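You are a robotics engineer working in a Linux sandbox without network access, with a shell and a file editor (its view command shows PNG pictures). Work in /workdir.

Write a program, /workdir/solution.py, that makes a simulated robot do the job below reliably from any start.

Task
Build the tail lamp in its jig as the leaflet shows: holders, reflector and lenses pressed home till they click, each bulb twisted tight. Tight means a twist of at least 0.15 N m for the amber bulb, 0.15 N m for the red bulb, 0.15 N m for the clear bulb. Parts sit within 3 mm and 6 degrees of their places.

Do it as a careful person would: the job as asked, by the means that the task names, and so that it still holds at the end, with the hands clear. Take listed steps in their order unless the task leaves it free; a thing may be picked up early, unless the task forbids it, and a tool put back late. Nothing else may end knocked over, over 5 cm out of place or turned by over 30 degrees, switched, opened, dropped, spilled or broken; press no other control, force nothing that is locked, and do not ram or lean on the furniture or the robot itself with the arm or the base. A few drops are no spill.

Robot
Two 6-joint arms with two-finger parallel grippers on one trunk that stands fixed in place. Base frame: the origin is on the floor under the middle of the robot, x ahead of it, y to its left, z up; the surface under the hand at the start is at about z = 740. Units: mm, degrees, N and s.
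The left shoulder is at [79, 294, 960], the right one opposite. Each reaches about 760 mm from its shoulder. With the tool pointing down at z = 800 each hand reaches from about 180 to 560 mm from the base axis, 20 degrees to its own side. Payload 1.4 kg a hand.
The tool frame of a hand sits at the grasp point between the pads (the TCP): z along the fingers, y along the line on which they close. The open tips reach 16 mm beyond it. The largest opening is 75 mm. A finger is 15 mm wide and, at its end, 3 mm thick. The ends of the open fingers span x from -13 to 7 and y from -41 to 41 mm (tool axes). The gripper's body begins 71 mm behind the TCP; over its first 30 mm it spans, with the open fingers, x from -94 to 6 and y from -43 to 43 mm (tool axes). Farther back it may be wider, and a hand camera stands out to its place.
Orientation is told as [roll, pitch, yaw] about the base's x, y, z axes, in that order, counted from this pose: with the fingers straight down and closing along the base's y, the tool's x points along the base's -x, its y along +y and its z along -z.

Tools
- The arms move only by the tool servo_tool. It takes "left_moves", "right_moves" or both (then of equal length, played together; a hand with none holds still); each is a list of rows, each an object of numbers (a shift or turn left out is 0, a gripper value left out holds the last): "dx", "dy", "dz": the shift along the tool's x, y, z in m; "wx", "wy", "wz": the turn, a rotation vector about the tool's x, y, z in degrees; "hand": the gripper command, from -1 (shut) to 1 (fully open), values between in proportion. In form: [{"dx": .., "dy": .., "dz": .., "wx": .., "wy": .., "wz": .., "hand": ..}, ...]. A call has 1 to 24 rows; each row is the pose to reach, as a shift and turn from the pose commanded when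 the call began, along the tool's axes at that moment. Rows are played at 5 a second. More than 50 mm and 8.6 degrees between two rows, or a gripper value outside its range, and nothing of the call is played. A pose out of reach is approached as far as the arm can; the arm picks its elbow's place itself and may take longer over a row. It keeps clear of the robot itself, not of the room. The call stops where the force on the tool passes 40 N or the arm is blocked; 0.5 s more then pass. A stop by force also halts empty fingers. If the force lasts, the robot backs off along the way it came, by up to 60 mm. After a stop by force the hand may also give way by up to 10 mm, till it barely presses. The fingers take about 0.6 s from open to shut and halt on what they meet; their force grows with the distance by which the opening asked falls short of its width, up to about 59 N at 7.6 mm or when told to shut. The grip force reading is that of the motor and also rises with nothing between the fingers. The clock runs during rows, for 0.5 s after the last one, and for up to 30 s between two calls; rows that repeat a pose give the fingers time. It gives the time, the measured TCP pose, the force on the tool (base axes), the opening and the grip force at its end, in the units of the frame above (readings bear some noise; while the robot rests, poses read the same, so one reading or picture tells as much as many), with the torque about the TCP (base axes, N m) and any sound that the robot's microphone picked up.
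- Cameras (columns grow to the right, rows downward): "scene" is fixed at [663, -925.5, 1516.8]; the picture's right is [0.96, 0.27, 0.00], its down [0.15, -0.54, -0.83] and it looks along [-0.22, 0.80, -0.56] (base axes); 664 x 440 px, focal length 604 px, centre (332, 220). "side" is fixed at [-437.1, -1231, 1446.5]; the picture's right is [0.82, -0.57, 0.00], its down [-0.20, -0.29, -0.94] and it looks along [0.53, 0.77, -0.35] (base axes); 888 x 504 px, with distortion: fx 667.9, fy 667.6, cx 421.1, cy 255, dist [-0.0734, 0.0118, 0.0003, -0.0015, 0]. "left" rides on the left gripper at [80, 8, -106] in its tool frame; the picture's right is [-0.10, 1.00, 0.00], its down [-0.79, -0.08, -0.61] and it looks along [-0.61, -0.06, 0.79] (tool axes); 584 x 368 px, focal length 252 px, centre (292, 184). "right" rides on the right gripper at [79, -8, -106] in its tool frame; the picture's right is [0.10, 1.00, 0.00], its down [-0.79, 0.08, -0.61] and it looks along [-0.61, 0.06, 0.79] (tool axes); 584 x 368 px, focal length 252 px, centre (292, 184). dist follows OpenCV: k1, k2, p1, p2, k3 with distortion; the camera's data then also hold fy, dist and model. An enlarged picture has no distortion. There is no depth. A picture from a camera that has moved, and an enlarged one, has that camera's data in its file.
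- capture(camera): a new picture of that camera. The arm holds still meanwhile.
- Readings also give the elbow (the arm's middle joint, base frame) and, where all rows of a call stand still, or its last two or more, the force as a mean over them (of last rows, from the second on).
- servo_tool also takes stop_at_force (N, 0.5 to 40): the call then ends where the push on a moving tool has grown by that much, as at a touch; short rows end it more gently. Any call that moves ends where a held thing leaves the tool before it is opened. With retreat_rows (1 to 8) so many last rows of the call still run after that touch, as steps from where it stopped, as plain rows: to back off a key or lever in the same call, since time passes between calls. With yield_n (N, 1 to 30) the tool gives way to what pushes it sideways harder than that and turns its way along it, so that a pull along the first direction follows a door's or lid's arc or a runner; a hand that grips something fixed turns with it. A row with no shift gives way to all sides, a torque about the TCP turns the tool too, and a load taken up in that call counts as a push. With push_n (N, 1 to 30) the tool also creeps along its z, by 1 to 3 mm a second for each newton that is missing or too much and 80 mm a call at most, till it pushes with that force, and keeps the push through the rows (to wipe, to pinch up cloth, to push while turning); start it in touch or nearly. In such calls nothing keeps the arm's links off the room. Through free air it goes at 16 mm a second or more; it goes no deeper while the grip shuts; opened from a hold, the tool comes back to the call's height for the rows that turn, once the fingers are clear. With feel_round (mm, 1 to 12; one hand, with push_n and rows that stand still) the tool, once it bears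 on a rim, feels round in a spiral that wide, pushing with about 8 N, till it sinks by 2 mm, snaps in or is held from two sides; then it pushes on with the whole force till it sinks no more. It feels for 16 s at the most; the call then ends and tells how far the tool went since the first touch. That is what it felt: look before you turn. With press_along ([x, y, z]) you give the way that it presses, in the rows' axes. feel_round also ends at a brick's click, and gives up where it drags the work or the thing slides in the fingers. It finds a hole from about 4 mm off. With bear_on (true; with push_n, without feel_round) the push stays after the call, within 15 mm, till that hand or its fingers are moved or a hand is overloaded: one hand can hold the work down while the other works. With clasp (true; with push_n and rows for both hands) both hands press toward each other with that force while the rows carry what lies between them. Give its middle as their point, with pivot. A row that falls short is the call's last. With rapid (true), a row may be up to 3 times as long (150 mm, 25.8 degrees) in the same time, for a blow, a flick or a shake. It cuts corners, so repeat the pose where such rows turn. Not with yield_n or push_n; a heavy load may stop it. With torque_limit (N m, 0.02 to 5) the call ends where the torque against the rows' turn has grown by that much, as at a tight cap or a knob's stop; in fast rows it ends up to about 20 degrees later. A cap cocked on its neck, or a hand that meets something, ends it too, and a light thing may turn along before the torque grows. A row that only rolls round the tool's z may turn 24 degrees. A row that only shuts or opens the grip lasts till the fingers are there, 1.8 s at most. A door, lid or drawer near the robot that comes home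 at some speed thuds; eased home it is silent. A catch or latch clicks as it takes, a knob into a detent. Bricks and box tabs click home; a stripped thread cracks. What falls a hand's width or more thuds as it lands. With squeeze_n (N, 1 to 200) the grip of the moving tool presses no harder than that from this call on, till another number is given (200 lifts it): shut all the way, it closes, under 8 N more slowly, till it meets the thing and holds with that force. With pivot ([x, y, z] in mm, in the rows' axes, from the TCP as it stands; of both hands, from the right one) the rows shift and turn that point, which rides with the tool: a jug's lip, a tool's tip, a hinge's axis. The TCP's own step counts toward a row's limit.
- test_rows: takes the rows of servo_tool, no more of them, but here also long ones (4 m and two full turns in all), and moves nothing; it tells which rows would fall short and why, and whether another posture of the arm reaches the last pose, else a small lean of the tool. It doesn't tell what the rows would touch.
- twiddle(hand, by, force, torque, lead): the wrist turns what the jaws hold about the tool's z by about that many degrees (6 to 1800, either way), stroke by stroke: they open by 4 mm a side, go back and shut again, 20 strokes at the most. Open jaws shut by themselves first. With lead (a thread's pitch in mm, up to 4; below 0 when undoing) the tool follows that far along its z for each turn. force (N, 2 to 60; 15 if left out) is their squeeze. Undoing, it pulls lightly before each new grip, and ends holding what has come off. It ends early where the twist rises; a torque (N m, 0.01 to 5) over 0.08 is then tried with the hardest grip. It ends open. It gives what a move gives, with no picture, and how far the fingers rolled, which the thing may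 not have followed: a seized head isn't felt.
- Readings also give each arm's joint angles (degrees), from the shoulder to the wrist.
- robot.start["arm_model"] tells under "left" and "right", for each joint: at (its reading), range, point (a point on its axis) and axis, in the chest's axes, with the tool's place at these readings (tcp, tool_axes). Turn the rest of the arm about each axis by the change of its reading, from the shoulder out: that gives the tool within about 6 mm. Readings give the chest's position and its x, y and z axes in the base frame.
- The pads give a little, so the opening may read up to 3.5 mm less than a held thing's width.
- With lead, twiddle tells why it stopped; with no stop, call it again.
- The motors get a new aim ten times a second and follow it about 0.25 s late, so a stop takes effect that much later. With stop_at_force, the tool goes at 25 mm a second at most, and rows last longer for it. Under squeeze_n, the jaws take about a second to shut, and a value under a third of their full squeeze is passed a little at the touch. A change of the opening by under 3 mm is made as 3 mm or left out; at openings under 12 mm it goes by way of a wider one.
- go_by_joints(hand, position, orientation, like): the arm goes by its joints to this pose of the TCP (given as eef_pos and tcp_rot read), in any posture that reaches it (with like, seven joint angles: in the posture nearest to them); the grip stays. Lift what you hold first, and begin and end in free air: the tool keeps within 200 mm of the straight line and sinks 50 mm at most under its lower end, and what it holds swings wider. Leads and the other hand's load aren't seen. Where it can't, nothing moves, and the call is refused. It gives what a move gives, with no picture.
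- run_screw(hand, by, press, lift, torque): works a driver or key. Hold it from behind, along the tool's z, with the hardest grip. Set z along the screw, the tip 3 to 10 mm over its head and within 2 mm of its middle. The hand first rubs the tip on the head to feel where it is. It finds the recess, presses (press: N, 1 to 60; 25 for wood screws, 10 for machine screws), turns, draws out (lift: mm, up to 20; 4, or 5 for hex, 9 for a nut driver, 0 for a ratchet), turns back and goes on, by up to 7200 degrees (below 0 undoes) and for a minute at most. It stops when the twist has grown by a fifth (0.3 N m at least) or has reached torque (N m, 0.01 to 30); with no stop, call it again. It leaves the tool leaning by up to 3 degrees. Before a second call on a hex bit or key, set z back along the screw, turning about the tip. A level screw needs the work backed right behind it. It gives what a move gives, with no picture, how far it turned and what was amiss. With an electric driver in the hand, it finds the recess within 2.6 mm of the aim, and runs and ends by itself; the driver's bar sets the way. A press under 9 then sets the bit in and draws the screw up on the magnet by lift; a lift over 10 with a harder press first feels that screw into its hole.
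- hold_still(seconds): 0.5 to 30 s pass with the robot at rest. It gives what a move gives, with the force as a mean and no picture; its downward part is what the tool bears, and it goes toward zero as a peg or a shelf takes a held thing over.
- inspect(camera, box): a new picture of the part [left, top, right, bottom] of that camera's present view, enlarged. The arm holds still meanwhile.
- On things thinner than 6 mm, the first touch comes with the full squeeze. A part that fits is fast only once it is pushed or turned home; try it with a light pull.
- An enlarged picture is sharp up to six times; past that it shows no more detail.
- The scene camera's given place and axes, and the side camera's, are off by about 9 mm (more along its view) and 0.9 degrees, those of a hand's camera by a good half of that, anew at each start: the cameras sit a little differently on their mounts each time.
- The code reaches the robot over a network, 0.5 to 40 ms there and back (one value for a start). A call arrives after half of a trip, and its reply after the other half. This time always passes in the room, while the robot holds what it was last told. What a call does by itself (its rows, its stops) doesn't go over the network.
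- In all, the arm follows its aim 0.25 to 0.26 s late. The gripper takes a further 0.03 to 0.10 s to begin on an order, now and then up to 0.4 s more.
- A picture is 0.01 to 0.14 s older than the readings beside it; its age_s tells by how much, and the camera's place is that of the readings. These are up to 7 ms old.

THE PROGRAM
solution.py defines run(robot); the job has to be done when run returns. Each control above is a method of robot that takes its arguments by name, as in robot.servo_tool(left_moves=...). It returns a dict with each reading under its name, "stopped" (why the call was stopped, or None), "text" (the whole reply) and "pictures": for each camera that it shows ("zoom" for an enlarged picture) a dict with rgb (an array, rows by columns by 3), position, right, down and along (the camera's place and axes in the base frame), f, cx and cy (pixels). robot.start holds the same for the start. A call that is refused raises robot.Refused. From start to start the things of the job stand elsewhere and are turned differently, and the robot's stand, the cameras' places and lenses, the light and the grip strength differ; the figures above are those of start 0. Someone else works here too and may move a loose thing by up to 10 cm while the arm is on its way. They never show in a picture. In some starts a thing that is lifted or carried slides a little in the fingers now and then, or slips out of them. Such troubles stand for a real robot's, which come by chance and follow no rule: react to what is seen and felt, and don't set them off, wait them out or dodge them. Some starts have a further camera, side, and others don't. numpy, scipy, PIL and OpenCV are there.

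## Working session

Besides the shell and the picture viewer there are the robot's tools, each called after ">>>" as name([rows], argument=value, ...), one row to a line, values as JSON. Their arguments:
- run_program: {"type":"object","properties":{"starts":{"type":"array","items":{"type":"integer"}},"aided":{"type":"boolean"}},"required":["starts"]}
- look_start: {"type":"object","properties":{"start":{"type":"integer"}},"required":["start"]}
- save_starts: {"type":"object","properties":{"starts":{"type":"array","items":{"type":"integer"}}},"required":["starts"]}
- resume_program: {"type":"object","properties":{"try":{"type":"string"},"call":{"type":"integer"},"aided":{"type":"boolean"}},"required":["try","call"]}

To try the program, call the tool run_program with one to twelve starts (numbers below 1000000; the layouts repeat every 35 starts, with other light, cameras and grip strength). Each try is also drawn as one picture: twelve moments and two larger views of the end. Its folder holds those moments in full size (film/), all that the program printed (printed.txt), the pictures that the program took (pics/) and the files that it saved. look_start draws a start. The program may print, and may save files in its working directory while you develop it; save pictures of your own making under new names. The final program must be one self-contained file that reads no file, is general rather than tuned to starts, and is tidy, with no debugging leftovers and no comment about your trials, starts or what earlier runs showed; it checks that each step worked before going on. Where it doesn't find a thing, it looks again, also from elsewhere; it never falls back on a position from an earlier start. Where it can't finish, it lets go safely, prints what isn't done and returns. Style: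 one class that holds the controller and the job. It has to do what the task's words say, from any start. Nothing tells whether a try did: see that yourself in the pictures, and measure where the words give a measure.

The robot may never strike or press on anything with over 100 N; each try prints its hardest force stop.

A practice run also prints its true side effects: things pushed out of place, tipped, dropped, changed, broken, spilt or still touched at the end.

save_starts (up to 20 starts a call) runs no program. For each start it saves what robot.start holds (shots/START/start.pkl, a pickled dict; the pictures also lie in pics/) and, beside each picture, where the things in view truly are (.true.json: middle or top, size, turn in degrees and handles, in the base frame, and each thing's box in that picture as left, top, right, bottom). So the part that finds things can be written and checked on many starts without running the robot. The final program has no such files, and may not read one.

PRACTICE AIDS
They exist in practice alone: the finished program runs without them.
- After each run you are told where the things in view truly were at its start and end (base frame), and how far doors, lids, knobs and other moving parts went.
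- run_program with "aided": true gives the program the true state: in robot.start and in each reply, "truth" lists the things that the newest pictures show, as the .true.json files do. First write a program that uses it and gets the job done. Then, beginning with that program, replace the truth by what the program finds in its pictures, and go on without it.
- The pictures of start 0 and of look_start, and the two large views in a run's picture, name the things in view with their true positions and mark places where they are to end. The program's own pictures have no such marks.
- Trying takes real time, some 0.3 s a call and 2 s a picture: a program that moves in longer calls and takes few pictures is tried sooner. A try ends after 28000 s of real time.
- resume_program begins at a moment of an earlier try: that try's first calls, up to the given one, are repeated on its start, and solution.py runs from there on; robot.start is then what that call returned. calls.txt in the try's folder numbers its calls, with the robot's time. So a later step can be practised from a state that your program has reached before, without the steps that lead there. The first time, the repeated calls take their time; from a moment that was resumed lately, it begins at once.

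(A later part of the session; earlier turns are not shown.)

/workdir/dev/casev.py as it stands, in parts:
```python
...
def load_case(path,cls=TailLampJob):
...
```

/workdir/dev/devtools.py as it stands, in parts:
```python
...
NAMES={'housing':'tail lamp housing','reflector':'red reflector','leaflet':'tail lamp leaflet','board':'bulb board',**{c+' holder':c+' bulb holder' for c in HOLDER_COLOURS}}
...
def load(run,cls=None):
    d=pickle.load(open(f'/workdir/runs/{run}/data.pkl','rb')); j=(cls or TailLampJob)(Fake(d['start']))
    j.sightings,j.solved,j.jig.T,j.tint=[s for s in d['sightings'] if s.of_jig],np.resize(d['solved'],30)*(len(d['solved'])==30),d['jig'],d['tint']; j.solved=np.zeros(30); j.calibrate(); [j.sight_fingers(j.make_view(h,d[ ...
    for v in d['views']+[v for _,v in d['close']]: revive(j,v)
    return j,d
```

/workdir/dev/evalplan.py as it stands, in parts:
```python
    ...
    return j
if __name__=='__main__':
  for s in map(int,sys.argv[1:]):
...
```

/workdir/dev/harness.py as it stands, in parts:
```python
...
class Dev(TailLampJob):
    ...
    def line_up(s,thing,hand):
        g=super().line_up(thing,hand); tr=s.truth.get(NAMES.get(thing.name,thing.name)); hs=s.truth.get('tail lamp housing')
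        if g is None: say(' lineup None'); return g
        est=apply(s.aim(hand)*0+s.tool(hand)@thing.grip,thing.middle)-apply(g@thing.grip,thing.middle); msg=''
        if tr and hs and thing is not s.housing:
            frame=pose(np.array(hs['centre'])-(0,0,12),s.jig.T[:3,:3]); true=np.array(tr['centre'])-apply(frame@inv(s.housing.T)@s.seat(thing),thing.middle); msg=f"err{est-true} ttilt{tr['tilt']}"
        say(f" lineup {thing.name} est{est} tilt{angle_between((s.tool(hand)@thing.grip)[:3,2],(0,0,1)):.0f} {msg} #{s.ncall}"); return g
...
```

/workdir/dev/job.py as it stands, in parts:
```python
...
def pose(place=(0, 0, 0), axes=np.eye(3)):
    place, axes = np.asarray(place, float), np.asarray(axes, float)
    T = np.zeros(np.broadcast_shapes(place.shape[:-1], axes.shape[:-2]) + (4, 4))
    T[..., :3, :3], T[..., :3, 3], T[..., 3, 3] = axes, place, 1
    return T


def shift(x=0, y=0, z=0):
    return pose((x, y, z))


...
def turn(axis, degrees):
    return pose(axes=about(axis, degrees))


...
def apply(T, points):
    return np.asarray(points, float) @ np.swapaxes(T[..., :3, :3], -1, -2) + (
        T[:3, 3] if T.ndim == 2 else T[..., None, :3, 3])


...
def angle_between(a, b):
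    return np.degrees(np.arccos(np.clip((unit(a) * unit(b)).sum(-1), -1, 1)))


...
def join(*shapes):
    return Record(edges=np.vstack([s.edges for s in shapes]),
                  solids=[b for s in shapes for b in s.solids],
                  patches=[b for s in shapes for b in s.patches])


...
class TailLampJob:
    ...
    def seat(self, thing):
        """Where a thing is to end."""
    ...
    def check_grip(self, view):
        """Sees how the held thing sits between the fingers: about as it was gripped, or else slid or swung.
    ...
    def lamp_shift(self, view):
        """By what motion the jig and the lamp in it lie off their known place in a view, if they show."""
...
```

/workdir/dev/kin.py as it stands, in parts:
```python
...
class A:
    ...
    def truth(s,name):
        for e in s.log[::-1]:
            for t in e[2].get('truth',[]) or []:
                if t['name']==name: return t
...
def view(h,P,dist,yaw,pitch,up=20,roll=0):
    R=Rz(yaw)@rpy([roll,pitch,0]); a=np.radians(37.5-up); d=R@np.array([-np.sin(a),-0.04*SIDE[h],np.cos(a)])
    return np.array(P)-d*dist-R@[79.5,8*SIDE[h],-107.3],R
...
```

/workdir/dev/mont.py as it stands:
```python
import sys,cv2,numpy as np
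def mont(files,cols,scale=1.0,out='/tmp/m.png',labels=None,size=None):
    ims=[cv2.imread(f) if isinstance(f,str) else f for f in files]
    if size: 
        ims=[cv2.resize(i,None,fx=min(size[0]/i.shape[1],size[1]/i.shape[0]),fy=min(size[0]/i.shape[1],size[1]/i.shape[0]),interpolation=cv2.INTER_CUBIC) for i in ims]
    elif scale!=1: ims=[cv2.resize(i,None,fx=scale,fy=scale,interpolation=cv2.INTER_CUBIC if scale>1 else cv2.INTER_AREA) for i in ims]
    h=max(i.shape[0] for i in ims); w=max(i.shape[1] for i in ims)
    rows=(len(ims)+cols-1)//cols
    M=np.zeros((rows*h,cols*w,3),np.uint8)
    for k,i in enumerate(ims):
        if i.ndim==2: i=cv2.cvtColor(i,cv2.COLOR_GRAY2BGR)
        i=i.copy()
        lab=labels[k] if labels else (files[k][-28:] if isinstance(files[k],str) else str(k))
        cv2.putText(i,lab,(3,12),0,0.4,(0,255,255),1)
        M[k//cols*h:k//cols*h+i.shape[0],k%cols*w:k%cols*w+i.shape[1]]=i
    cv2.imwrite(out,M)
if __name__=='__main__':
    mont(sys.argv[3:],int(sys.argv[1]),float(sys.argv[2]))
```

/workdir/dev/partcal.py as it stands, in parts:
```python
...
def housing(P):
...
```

View /tmp/m.png

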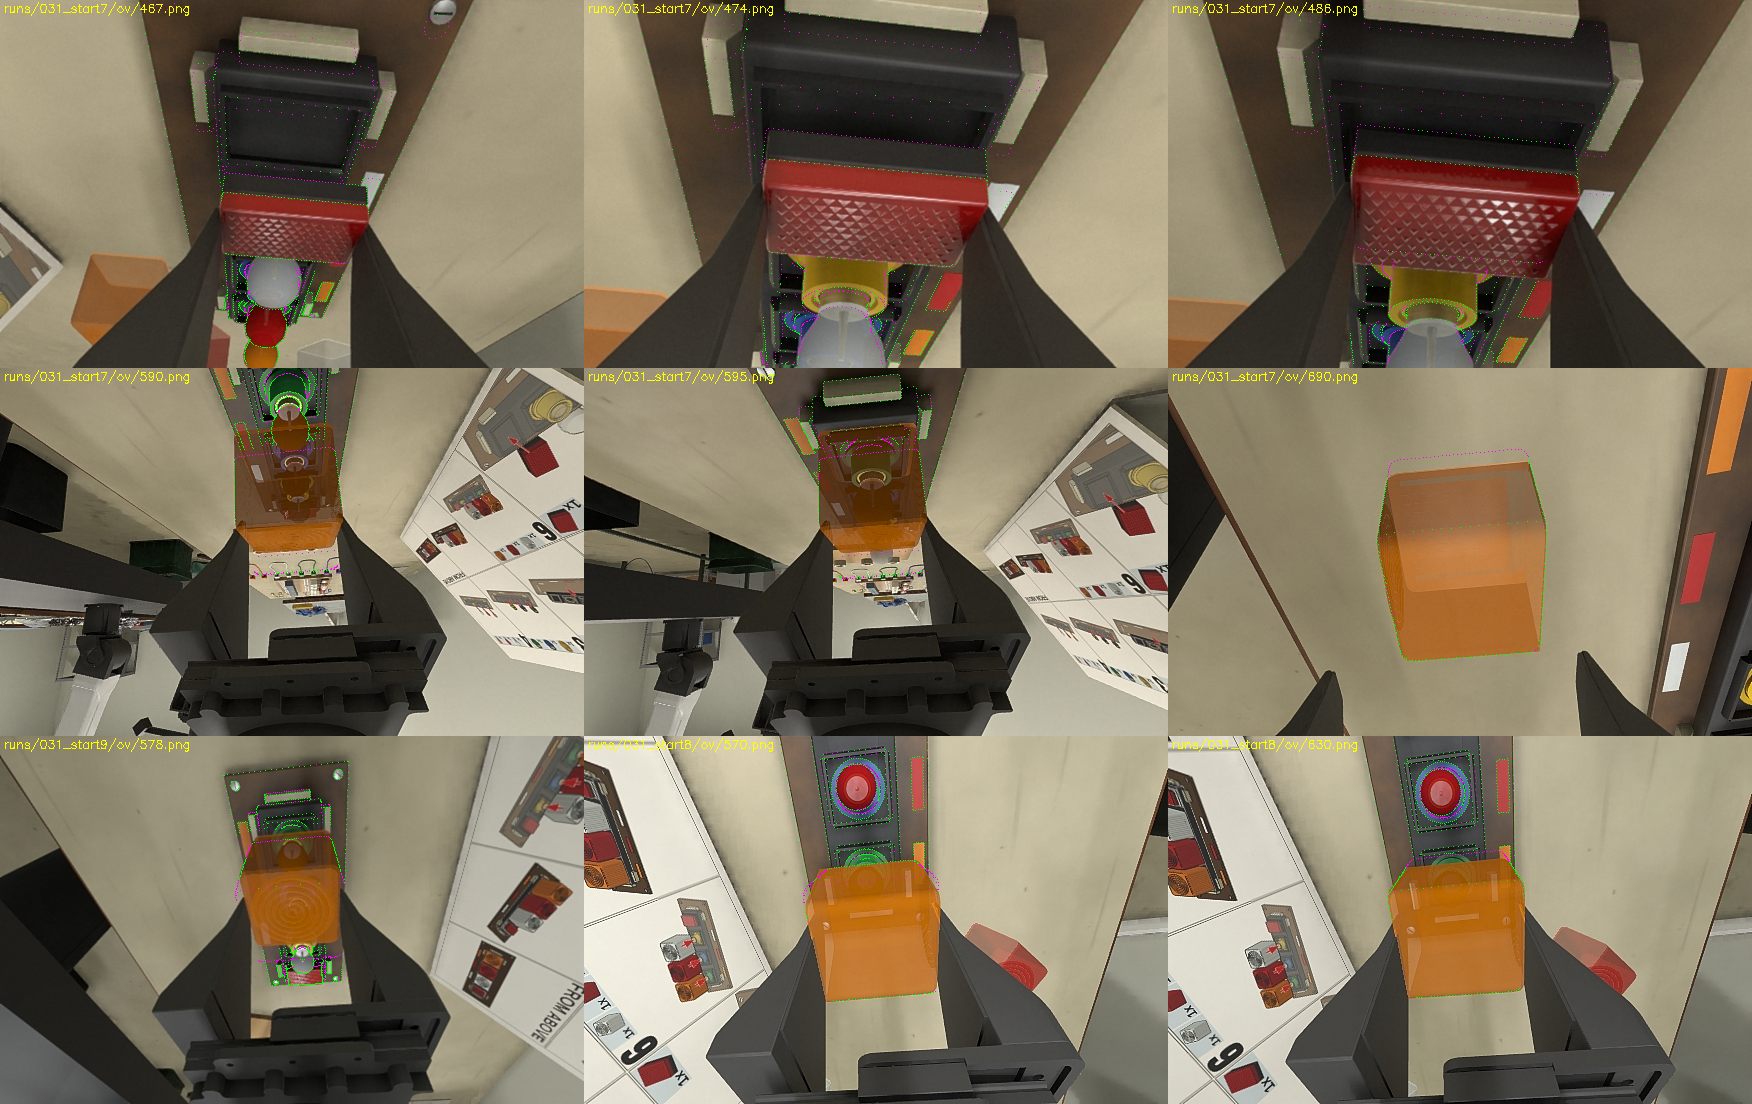

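```bash
cd /workdir; cat dev/casev.py; grep -n "accept .* lens" runs/031_start9/log.txt runs/031_start10/log.txt | tail -8 | cut -c1-140; ls runs/031_start9/pics | grep zoom.png | tail -16 | tr '\n' ' '; echo; ls runs/031_start8/pics | grep png | awk -F_ '$1>590 && $1<760' | tr '\n' ' '
```

```text
from devtools import *
def load_case(path,cls=TailLampJob):
    d=pickle.load(open(path,'rb')); j=cls(Fake(start_of(0)))
    for k in 'joint_offset arm_offset mount tint shoulder chest wanted truth ncall'.split(): setattr(j,k,d[k])
    for n,t in d['things'].items():
        for k,v in t.items(): setattr(j.things[n],k,v)
    j.held={h:n and j.things[n] for h,n in d['held'].items()}
    for t in j.things.values():
        if t.home and t is not j.housing: j.housing.shape=join(j.housing.shape,moved(t.shape,inv(j.housing.T)@j.seat(t)))
    v=Record(**d['view']); v.rgb=cv2.imdecode(d['png'],1)[...,::-1].copy(); revive(j,v); j.lean=d['lean']
    return j,v
runs/031_start9/log.txt:771: accept red lens True q0.94 at[530.7 277.3 766.8] tilt1 err[ 2.7  1.3 -1.2] ttilt0 #635
runs/031_start9/log.txt:812: accept clear lens True q0.87 at[278.6 344.2 766.8] tilt2 err[-2.4  2.2 -1.2] ttilt0 #664
runs/031_start10/log.txt:113: accept amber lens True q0.93 at[315.8 290.2 765.7] tilt0 err[ 3.8  4.2 -2.3] ttilt0 #156
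runs/031_start10/log.txt:114: accept red lens True q0.92 at[570.1 135.5 766.9] tilt0 err[ 3.1  2.5 -1.1] ttilt0 #156
runs/031_start10/log.txt:115: accept clear lens True q0.81 at[472.7 315.  763.7] tilt1 err[ 2.7  0.  -4.3] ttilt0 #156
runs/031_start10/log.txt:609: accept amber lens True q0.94 at[306.7 288.2 768.4] tilt2 err[-5.3  2.2  0.4] ttilt0 #523
runs/031_start10/log.txt:650: accept red lens True q0.91 at[567.9 132.2 764. ] tilt0 err[ 0.9 -0.8 -4. ] ttilt0 #552
runs/031_start10/log.txt:690: accept clear lens True q0.94 at[470.  314.5 765.5] tilt0 err[ 0.  -0.5 -2.5] ttilt0 #580
630_zoom.png 637_zoom.png 644_zoom.png 653_zoom.png 656_zoom.png 659_zoom.png 669_zoom.png 682_zoom.png 685_zoom.png 688_zoom.png 698_zoom.png 711_zoom.png 715_zoom.png 718_zoom.png 728_zoom.png 741_zoom.png 
593_zoom.png 596_zoom.png 599_zoom.png 602_zoom.png 605_zoom.png 615_zoom.png 617_zoom.png 623_zoom.png 630_zoom.png 637_zoom.png 640_zoom.png 650_zoom.png 657_zoom.png 661_zoom.png 664_zoom.png 667_zoom.png 670_zoom.png 679_zoom.png 685_zoom.png 691_zoom.png 693_zoom.png 702_zoom.png 704_zoom.png 719_zoom.png 721_zoom.png 728_zoom.png 731_zoom.png 734_zoom.png 737_zoom.png 740_zoom.png 750_zoom.png 755_zoom.png 757_zoom.png 
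```

```bash
cd /workdir; python3 dev/mont.py 3 1 runs/031_start9/pics/{630,637,682,685,711,715}_zoom.png runs/031_start8/pics/{593,596,657}_zoom.png runs/031_start7/pics/{728,735,782}_zoom.png 2>&1 | tail -1
```

```text
(no output)
```

View /tmp/m.png

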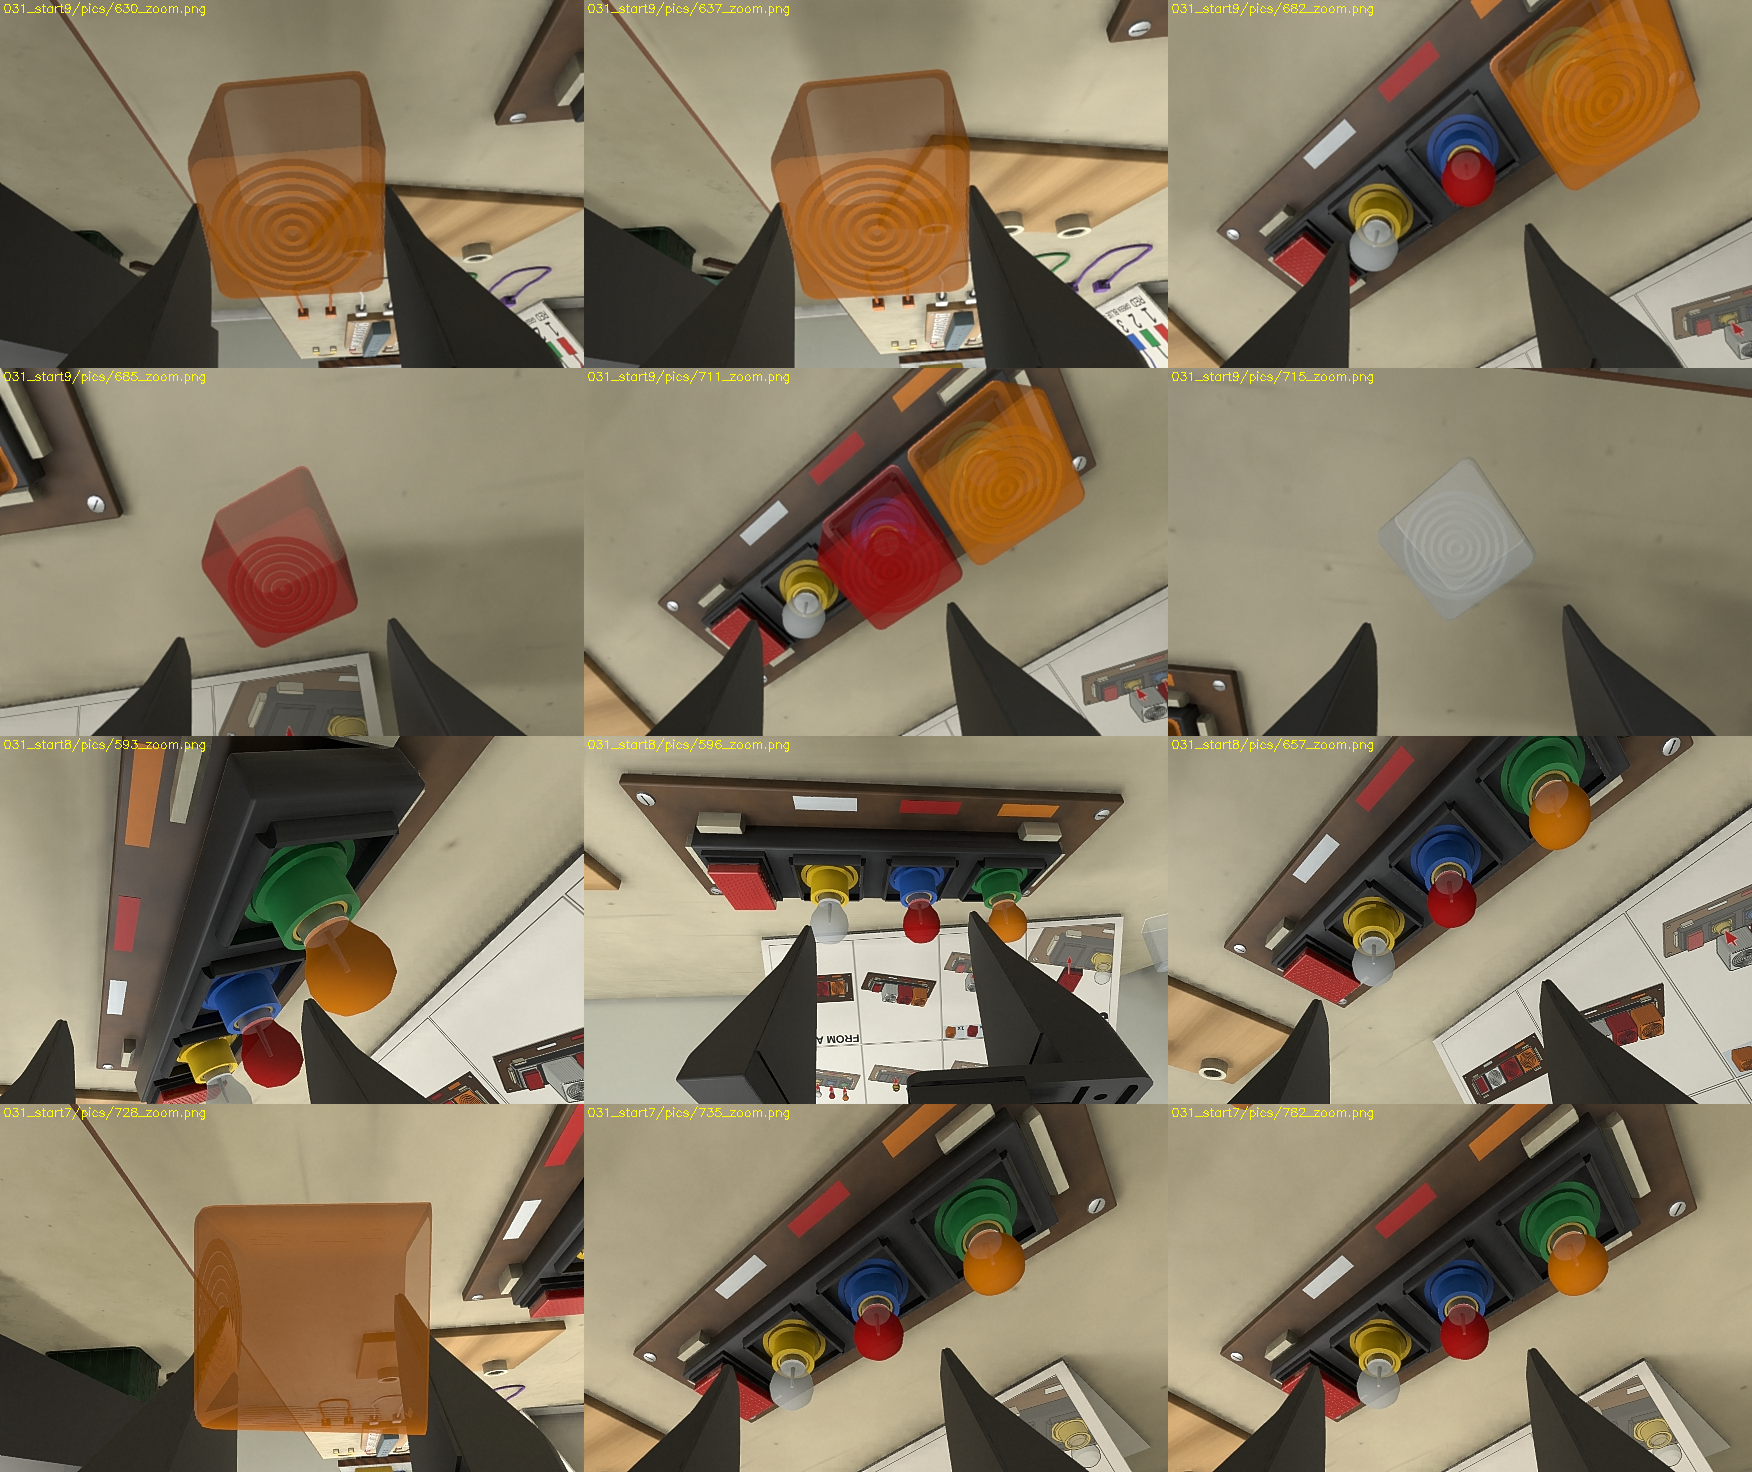

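```bash
cd /workdir; ls runs/*/cases/*g.pkl | wc -l; ls -d runs/*/cases | tr '\n' ' '; cat > dev/evalline.py <<'EOF'
from casev import *
import multiprocessing as mp
class Off(TailLampJob):
    def play(s,*a,**k): return None
    def picture(s,*a,**k): return s.view
    def steer(s,*a,**k): return True
    def aim(s,hand): return s.view.T@inv(s.mount[hand])
    tool=aim
def one(a):
    path,perturb=a
    try: j,v=load_case(path,Off)
    except Exception as e: return None
    j.view=v; t=j.held[v.hand]; tr=j.truth.get(NAMES.get(t.name,t.name)); hs=j.truth.get('tail lamp housing')
    if t is j.housing or not j.housing.home or not tr or not hs or tr['tilt']>25: return None
    t.grasp=min(t.grasps,key=lambda g:abs(g.lean-j.lean))
    frame=pose(np.array(hs['centre'])-(0,0,12),j.jig.T[:3,:3]); true=np.array(tr['centre'])-apply(frame@inv(j.housing.T)@j.seat(t),t.middle)
    if norm(true[:2])>20: return None
    if perturb:
        rng=np.random.default_rng(int(path[-9:-5])); tool=j.tool(v.hand); up=tool[2,:3]
        t.anchor=shift(*up*rng.uniform(4,22))@shift(*PAD)@turn(1,rng.normal(0,6))@shift(*-PAD)@t.anchor
    t0=time.process_time(); a0=t.anchor; j.check_grip(v); t1=time.process_time(); off=j.lamp_shift(v); t2=time.process_time()
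    if off is None: return (path,t.kind,None)
    T=j.tool(v.hand)@t.grip
    est=apply(T,t.middle)-apply(off@j.seat(t),t.middle)
    return (path,t.kind,est-true,angle_between((inv(off)@T)[:3,2],(0,0,1))-tr['tilt'],t.anchor is not a0,t1-t0,t2-t1,true[2])
if __name__=='__main__':
    perturb='p' in sys.argv[1]; kinds=sys.argv[2].split(',') if len(sys.argv)>2 else None
    paths=sorted(glob.glob('/workdir/runs/02[6-9]*/cases/*g.pkl')+glob.glob('/workdir/runs/03*/cases/*g.pkl'))
    if kinds: paths=[p for p in paths if any(n and n.split()[-1] in kinds for n in pickle.load(open(p,'rb'))['held'].values())]
    with mp.Pool(2) as P: R=[r for r in P.map(one,[(p,perturb) for p in paths],4) if r]
    print('none',[r[0][14:-4] for r in R if r[2] is None]); R=[r for r in R if r[2] is not None]
    for k in FITS:
        Q=[r for r in R if r[1]==k]
        if not Q: continue
        E=np.array([r[2] for r in Q]); xy=norm(E[:,:2],axis=1)
        print(k,len(Q),'xy med %.2f p90 %.2f max %.1f'%(np.median(xy),np.percentile(xy,90),xy.max()),'z mean %.1f sd %.1f'%(E[:,2].mean(),E[:,2].std()),'slid',sum(r[4] for r in Q),'cpu %.2f %.2f'%(np.mean([r[5] for r in Q]),np.mean([r[6] for r in Q])))
        print('   ',' '.join(f"{r[0][14:-5].replace('/cases/','#').replace('_start','s')}{r[2]}t{r[3]:.0f}{'S'*r[4]}" for r in Q if norm(r[2][:2])>2.6 or abs(r[2][2])>5 or abs(r[3])>7)[:1500])
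EOF
cd dev; time OMP_NUM_THREADS=1 OPENBLAS_NUM_THREADS=1 python3 evalline.py n
```

```text
448
runs/026_start0/cases runs/026_start1/cases runs/029_start0/cases runs/029_start2/cases runs/029_start3/cases runs/029_start4/cases runs/029_start5/cases runs/029_start6/cases runs/031_start10/cases runs/031_start2/cases runs/031_start3/cases runs/031_start7/cases runs/031_start8/cases runs/031_start9/cases none ['026_start0/cases/0330g', '026_start0/cases/0371g', '026_start0/cases/0374g', '026_start1/cases/0323g', '026_start1/cases/0326g', '026_start1/cases/0498g', '026_start1/cases/0564g', '026_start1/cases/0567g', '026_start1/cases/0594g', '026_start1/cases/0597g', '029_start0/cases/0368g', '029_start0/cases/0371g', '029_start0/cases/0426g', '029_start0/cases/0485g', '029_start0/cases/0488g', '029_start0/cases/0514g', '029_start0/cases/0517g', '029_start2/cases/0472g', '029_start2/cases/0475g', '029_start2/cases/0479g', '029_start3/cases/0576g', '029_start3/cases/0639g', '029_start3/cases/0642g', '029_start3/cases/0743g', '029_start3/cases/0746g', '029_start4/cases/0293g', '029_start4/cases/0296g', '029_start4/cases/0445g', '029_start4/cases/0448g', '029_start4/cases/0525g', '029_start4/cases/0556g', '029_start4/cases/0559g', '029_start4/cases/0591g', '029_start4/cases/0598g', '029_start4/cases/0605g', '029_start4/cases/0609g', '029_start5/cases/0307g', '029_start5/cases/0310g', '029_start5/cases/0365g', '029_start5/cases/0368g', '029_start5/cases/0413g', '029_start5/cases/0470g', '029_start5/cases/0473g', '029_start5/cases/0499g', '029_start5/cases/0502g', '029_start6/cases/0350g', '029_start6/cases/0353g', '029_start6/cases/0456g', '029_start6/cases/0459g', '029_start6/cases/0484g', '029_start6/cases/0487g', '031_start10/cases/0392g', '031_start10/cases/0455g', '031_start10/cases/0458g',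 '031_start10/cases/0562g', '031_start10/cases/0565g', '031_start10/cases/0591g', '031_start10/cases/0595g', '031_start2/cases/0436g', '031_start2/cases/0500g', '031_start2/cases/0503g', '031_start2/cases/0650g', '031_start2/cases/0653g', '031_start2/cases/0683g', '031_start2/cases/0686g', '031_start3/cases/0374g', '031_start3/cases/0495g', '031_start3/cases/0498g', '031_start3/cases/0568g', '031_start3/cases/0571g', '031_start3/cases/0685g', '031_start3/cases/0717g', '031_start3/cases/0763g', '031_start3/cases/0771g', '031_start3/cases/0780g', '031_start3/cases/0808g', '031_start3/cases/0812g', '031_start7/cases/0278g', '031_start7/cases/0281g', '031_start7/cases/0354g', '031_start7/cases/0357g', '031_start7/cases/0412g', '031_start7/cases/0415g', '031_start7/cases/0474g', '031_start7/cases/0486g', '031_start7/cases/0490g', '031_start7/cases/0506g', '031_start7/cases/0511g', '031_start7/cases/0526g', '031_start7/cases/0550g', '031_start7/cases/0562g', '031_start8/cases/0468g', '031_start8/cases/0471g', '031_start9/cases/0405g', '031_start9/cases/0460g', '031_start9/cases/0463g', '031_start9/cases/0497g', '031_start9/cases/0500g', '031_start9/cases/0645g', '031_start9/cases/0648g', '031_start9/cases/0674g', '031_start9/cases/0677g']
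holder 85 xy med 1.16 p90 2.18 max 3.7 z mean 0.6 sd 1.2 slid 0 cpu 0.16 0.12
    026s1#0221[-3.4  1.  -0. ]t4 026s1#0224[-3.3  0.7  0.5]t2 029s5#0199[-0.4  2.8  0.2]t3 031s3#0217[ 3.2 -0.3  3.3]t-0 031s7#0248[-3.7  0.6 -0.1]t6 031s9#0243[ 0.6  3.3 -0. ]t5
bulb 49 xy med 1.64 p90 6.68 max 129.3 z mean -0.3 sd 2.7 slid 11 cpu 0.43 0.30
    026s0#0281[4.  3.8 3.1]t0 026s0#0287[4.4 3.3 4.1]t0 026s1#0251[ 2.7  0.7 -0.8]t-1 026s1#0259[ 2.9  1.4 -1.4]t-1 026s1#0372[ 0.4 -1.5  3.9]t21S 029s0#0280[-0.4  0.  -0.1]t-15 029s2#0335[ 6.3 -4.1 -2.6]t15S 029s2#0585[-121.2  -45.    13. ]t80 029s3#0255[-4.8  1.2 -2.8]t25S 029s4#0327[ 4.  -2.8 -5.1]t-1 029s4#0330[ 3.  -2.  -0.9]t-1 029s4#0394[-3.5  1.3  0.3]t-2 029s5#0240[ 1.7 -9.  -3.4]t-2 029s5#0243[ 0.7 -6.4 -1.9]t16S 029s6#0240[-5.  -0.5  0.8]t7S 029s6#0306[-2.8 -0.3 -0. ]t-2 031s10#0350[ 8.7 -2.9 -2. ]t17S 031s7#0307[ 3.7 -0.5 -1.9]t10S 031s7#0310[ 4.7 -1.  -1.7]t13S 031s8#0321[ 7.4 -1.5 -2.4]t15S 031s9#0322[ 1.4 -0.4 -1.1]t36S 031s9#0402[ 2.   1.1 -2. ]t13S
reflector 35 xy med 1.88 p90 5.70 max 11.1 z mean 4.2 sd 3.5 slid 7 cpu 0.20 0.25
    029s3#0686[-0.4  2.   5. ]t7 029s3#0689[-1.4  0.4  7.1]t8 029s3#0705[-1.4 10.6 -0.4]t39S 029s3#0713[-1.1  1.5  7.3]t8 029s4#0489[ 0.5 -3.2  2.5]t2 029s4#0503[-0.7  4.   7.8]t1 029s5#0410[-0.7  0.8  5.4]t-0 029s6#0394[-0.3  0.1  5.8]t0 029s6#0398[0.2 0.6 6.5]t6 029s6#0403[0.1 3.5 3.4]t5 031s10#0508[-0.1 10.7 14.5]t38S 031s2#0547[-0.   0.6  6.4]t6 031s2#0560[-0.4 -1.   5.5]t3 031s2#0564[ 1.5  3.5 -0.4]t18S 031s3#0610[-0.6  1.2  5.5]t8 031s3#0613[-0.3  1.1  6. ]t8 031s3#0618[-0.3  1.9  5.1]t3 031s7#0470[0.7 5.8 3.1]t-1 031s7#0502[ 1.5 -4.9  8.1]t28S 031s7#0538[  0.6 -11.1  12. ]t31S 031s8#0514[ 0.2 -1.9  2.3]t16S 031s9#0545[-5.5 -0.5  4.6]t31S 031s9#0548[ 3.4 -0.6 -1. ]t-1
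lens 23 xy med 2.18 p90 3.56 max 6.7 z mean 3.6 sd 6.3 slid 0 cpu 0.22 0.25
    026s1#0534[ 1.2 -2.5  0.2]t-1 029s4#0529[1.6 2.4 0.5]t1 029s6#0427[ 3.2  1.6 -1.7]t-0 029s6#0430[ 3.3  1.4 -1.2]t0 031s10#0533[-0.4 -2.8 -0.6]t1 031s10#0536[ 0.7 -3.7 -0.1]t3 031s3#0648[-0.9 -2.5 -0.3]t4 031s3#0723[2.6 6.2 3.5]t0 031s7#0590[ 0.4  0.5 16.5]t-1 031s7#0595[-0.8  0.3 14.3]t0 031s7#0602[ 0.4 -0.3 15.7]t-3 031s7#0609[ 0.2 -1.5 17.6]t1 031s9#0576[ 0.7  2.6 12.3]t0 031s9#0620[ 1.9 -2.1  0.9]t1
real	2m23.477s
user	4m40.174s
sys	0m2.489s
```

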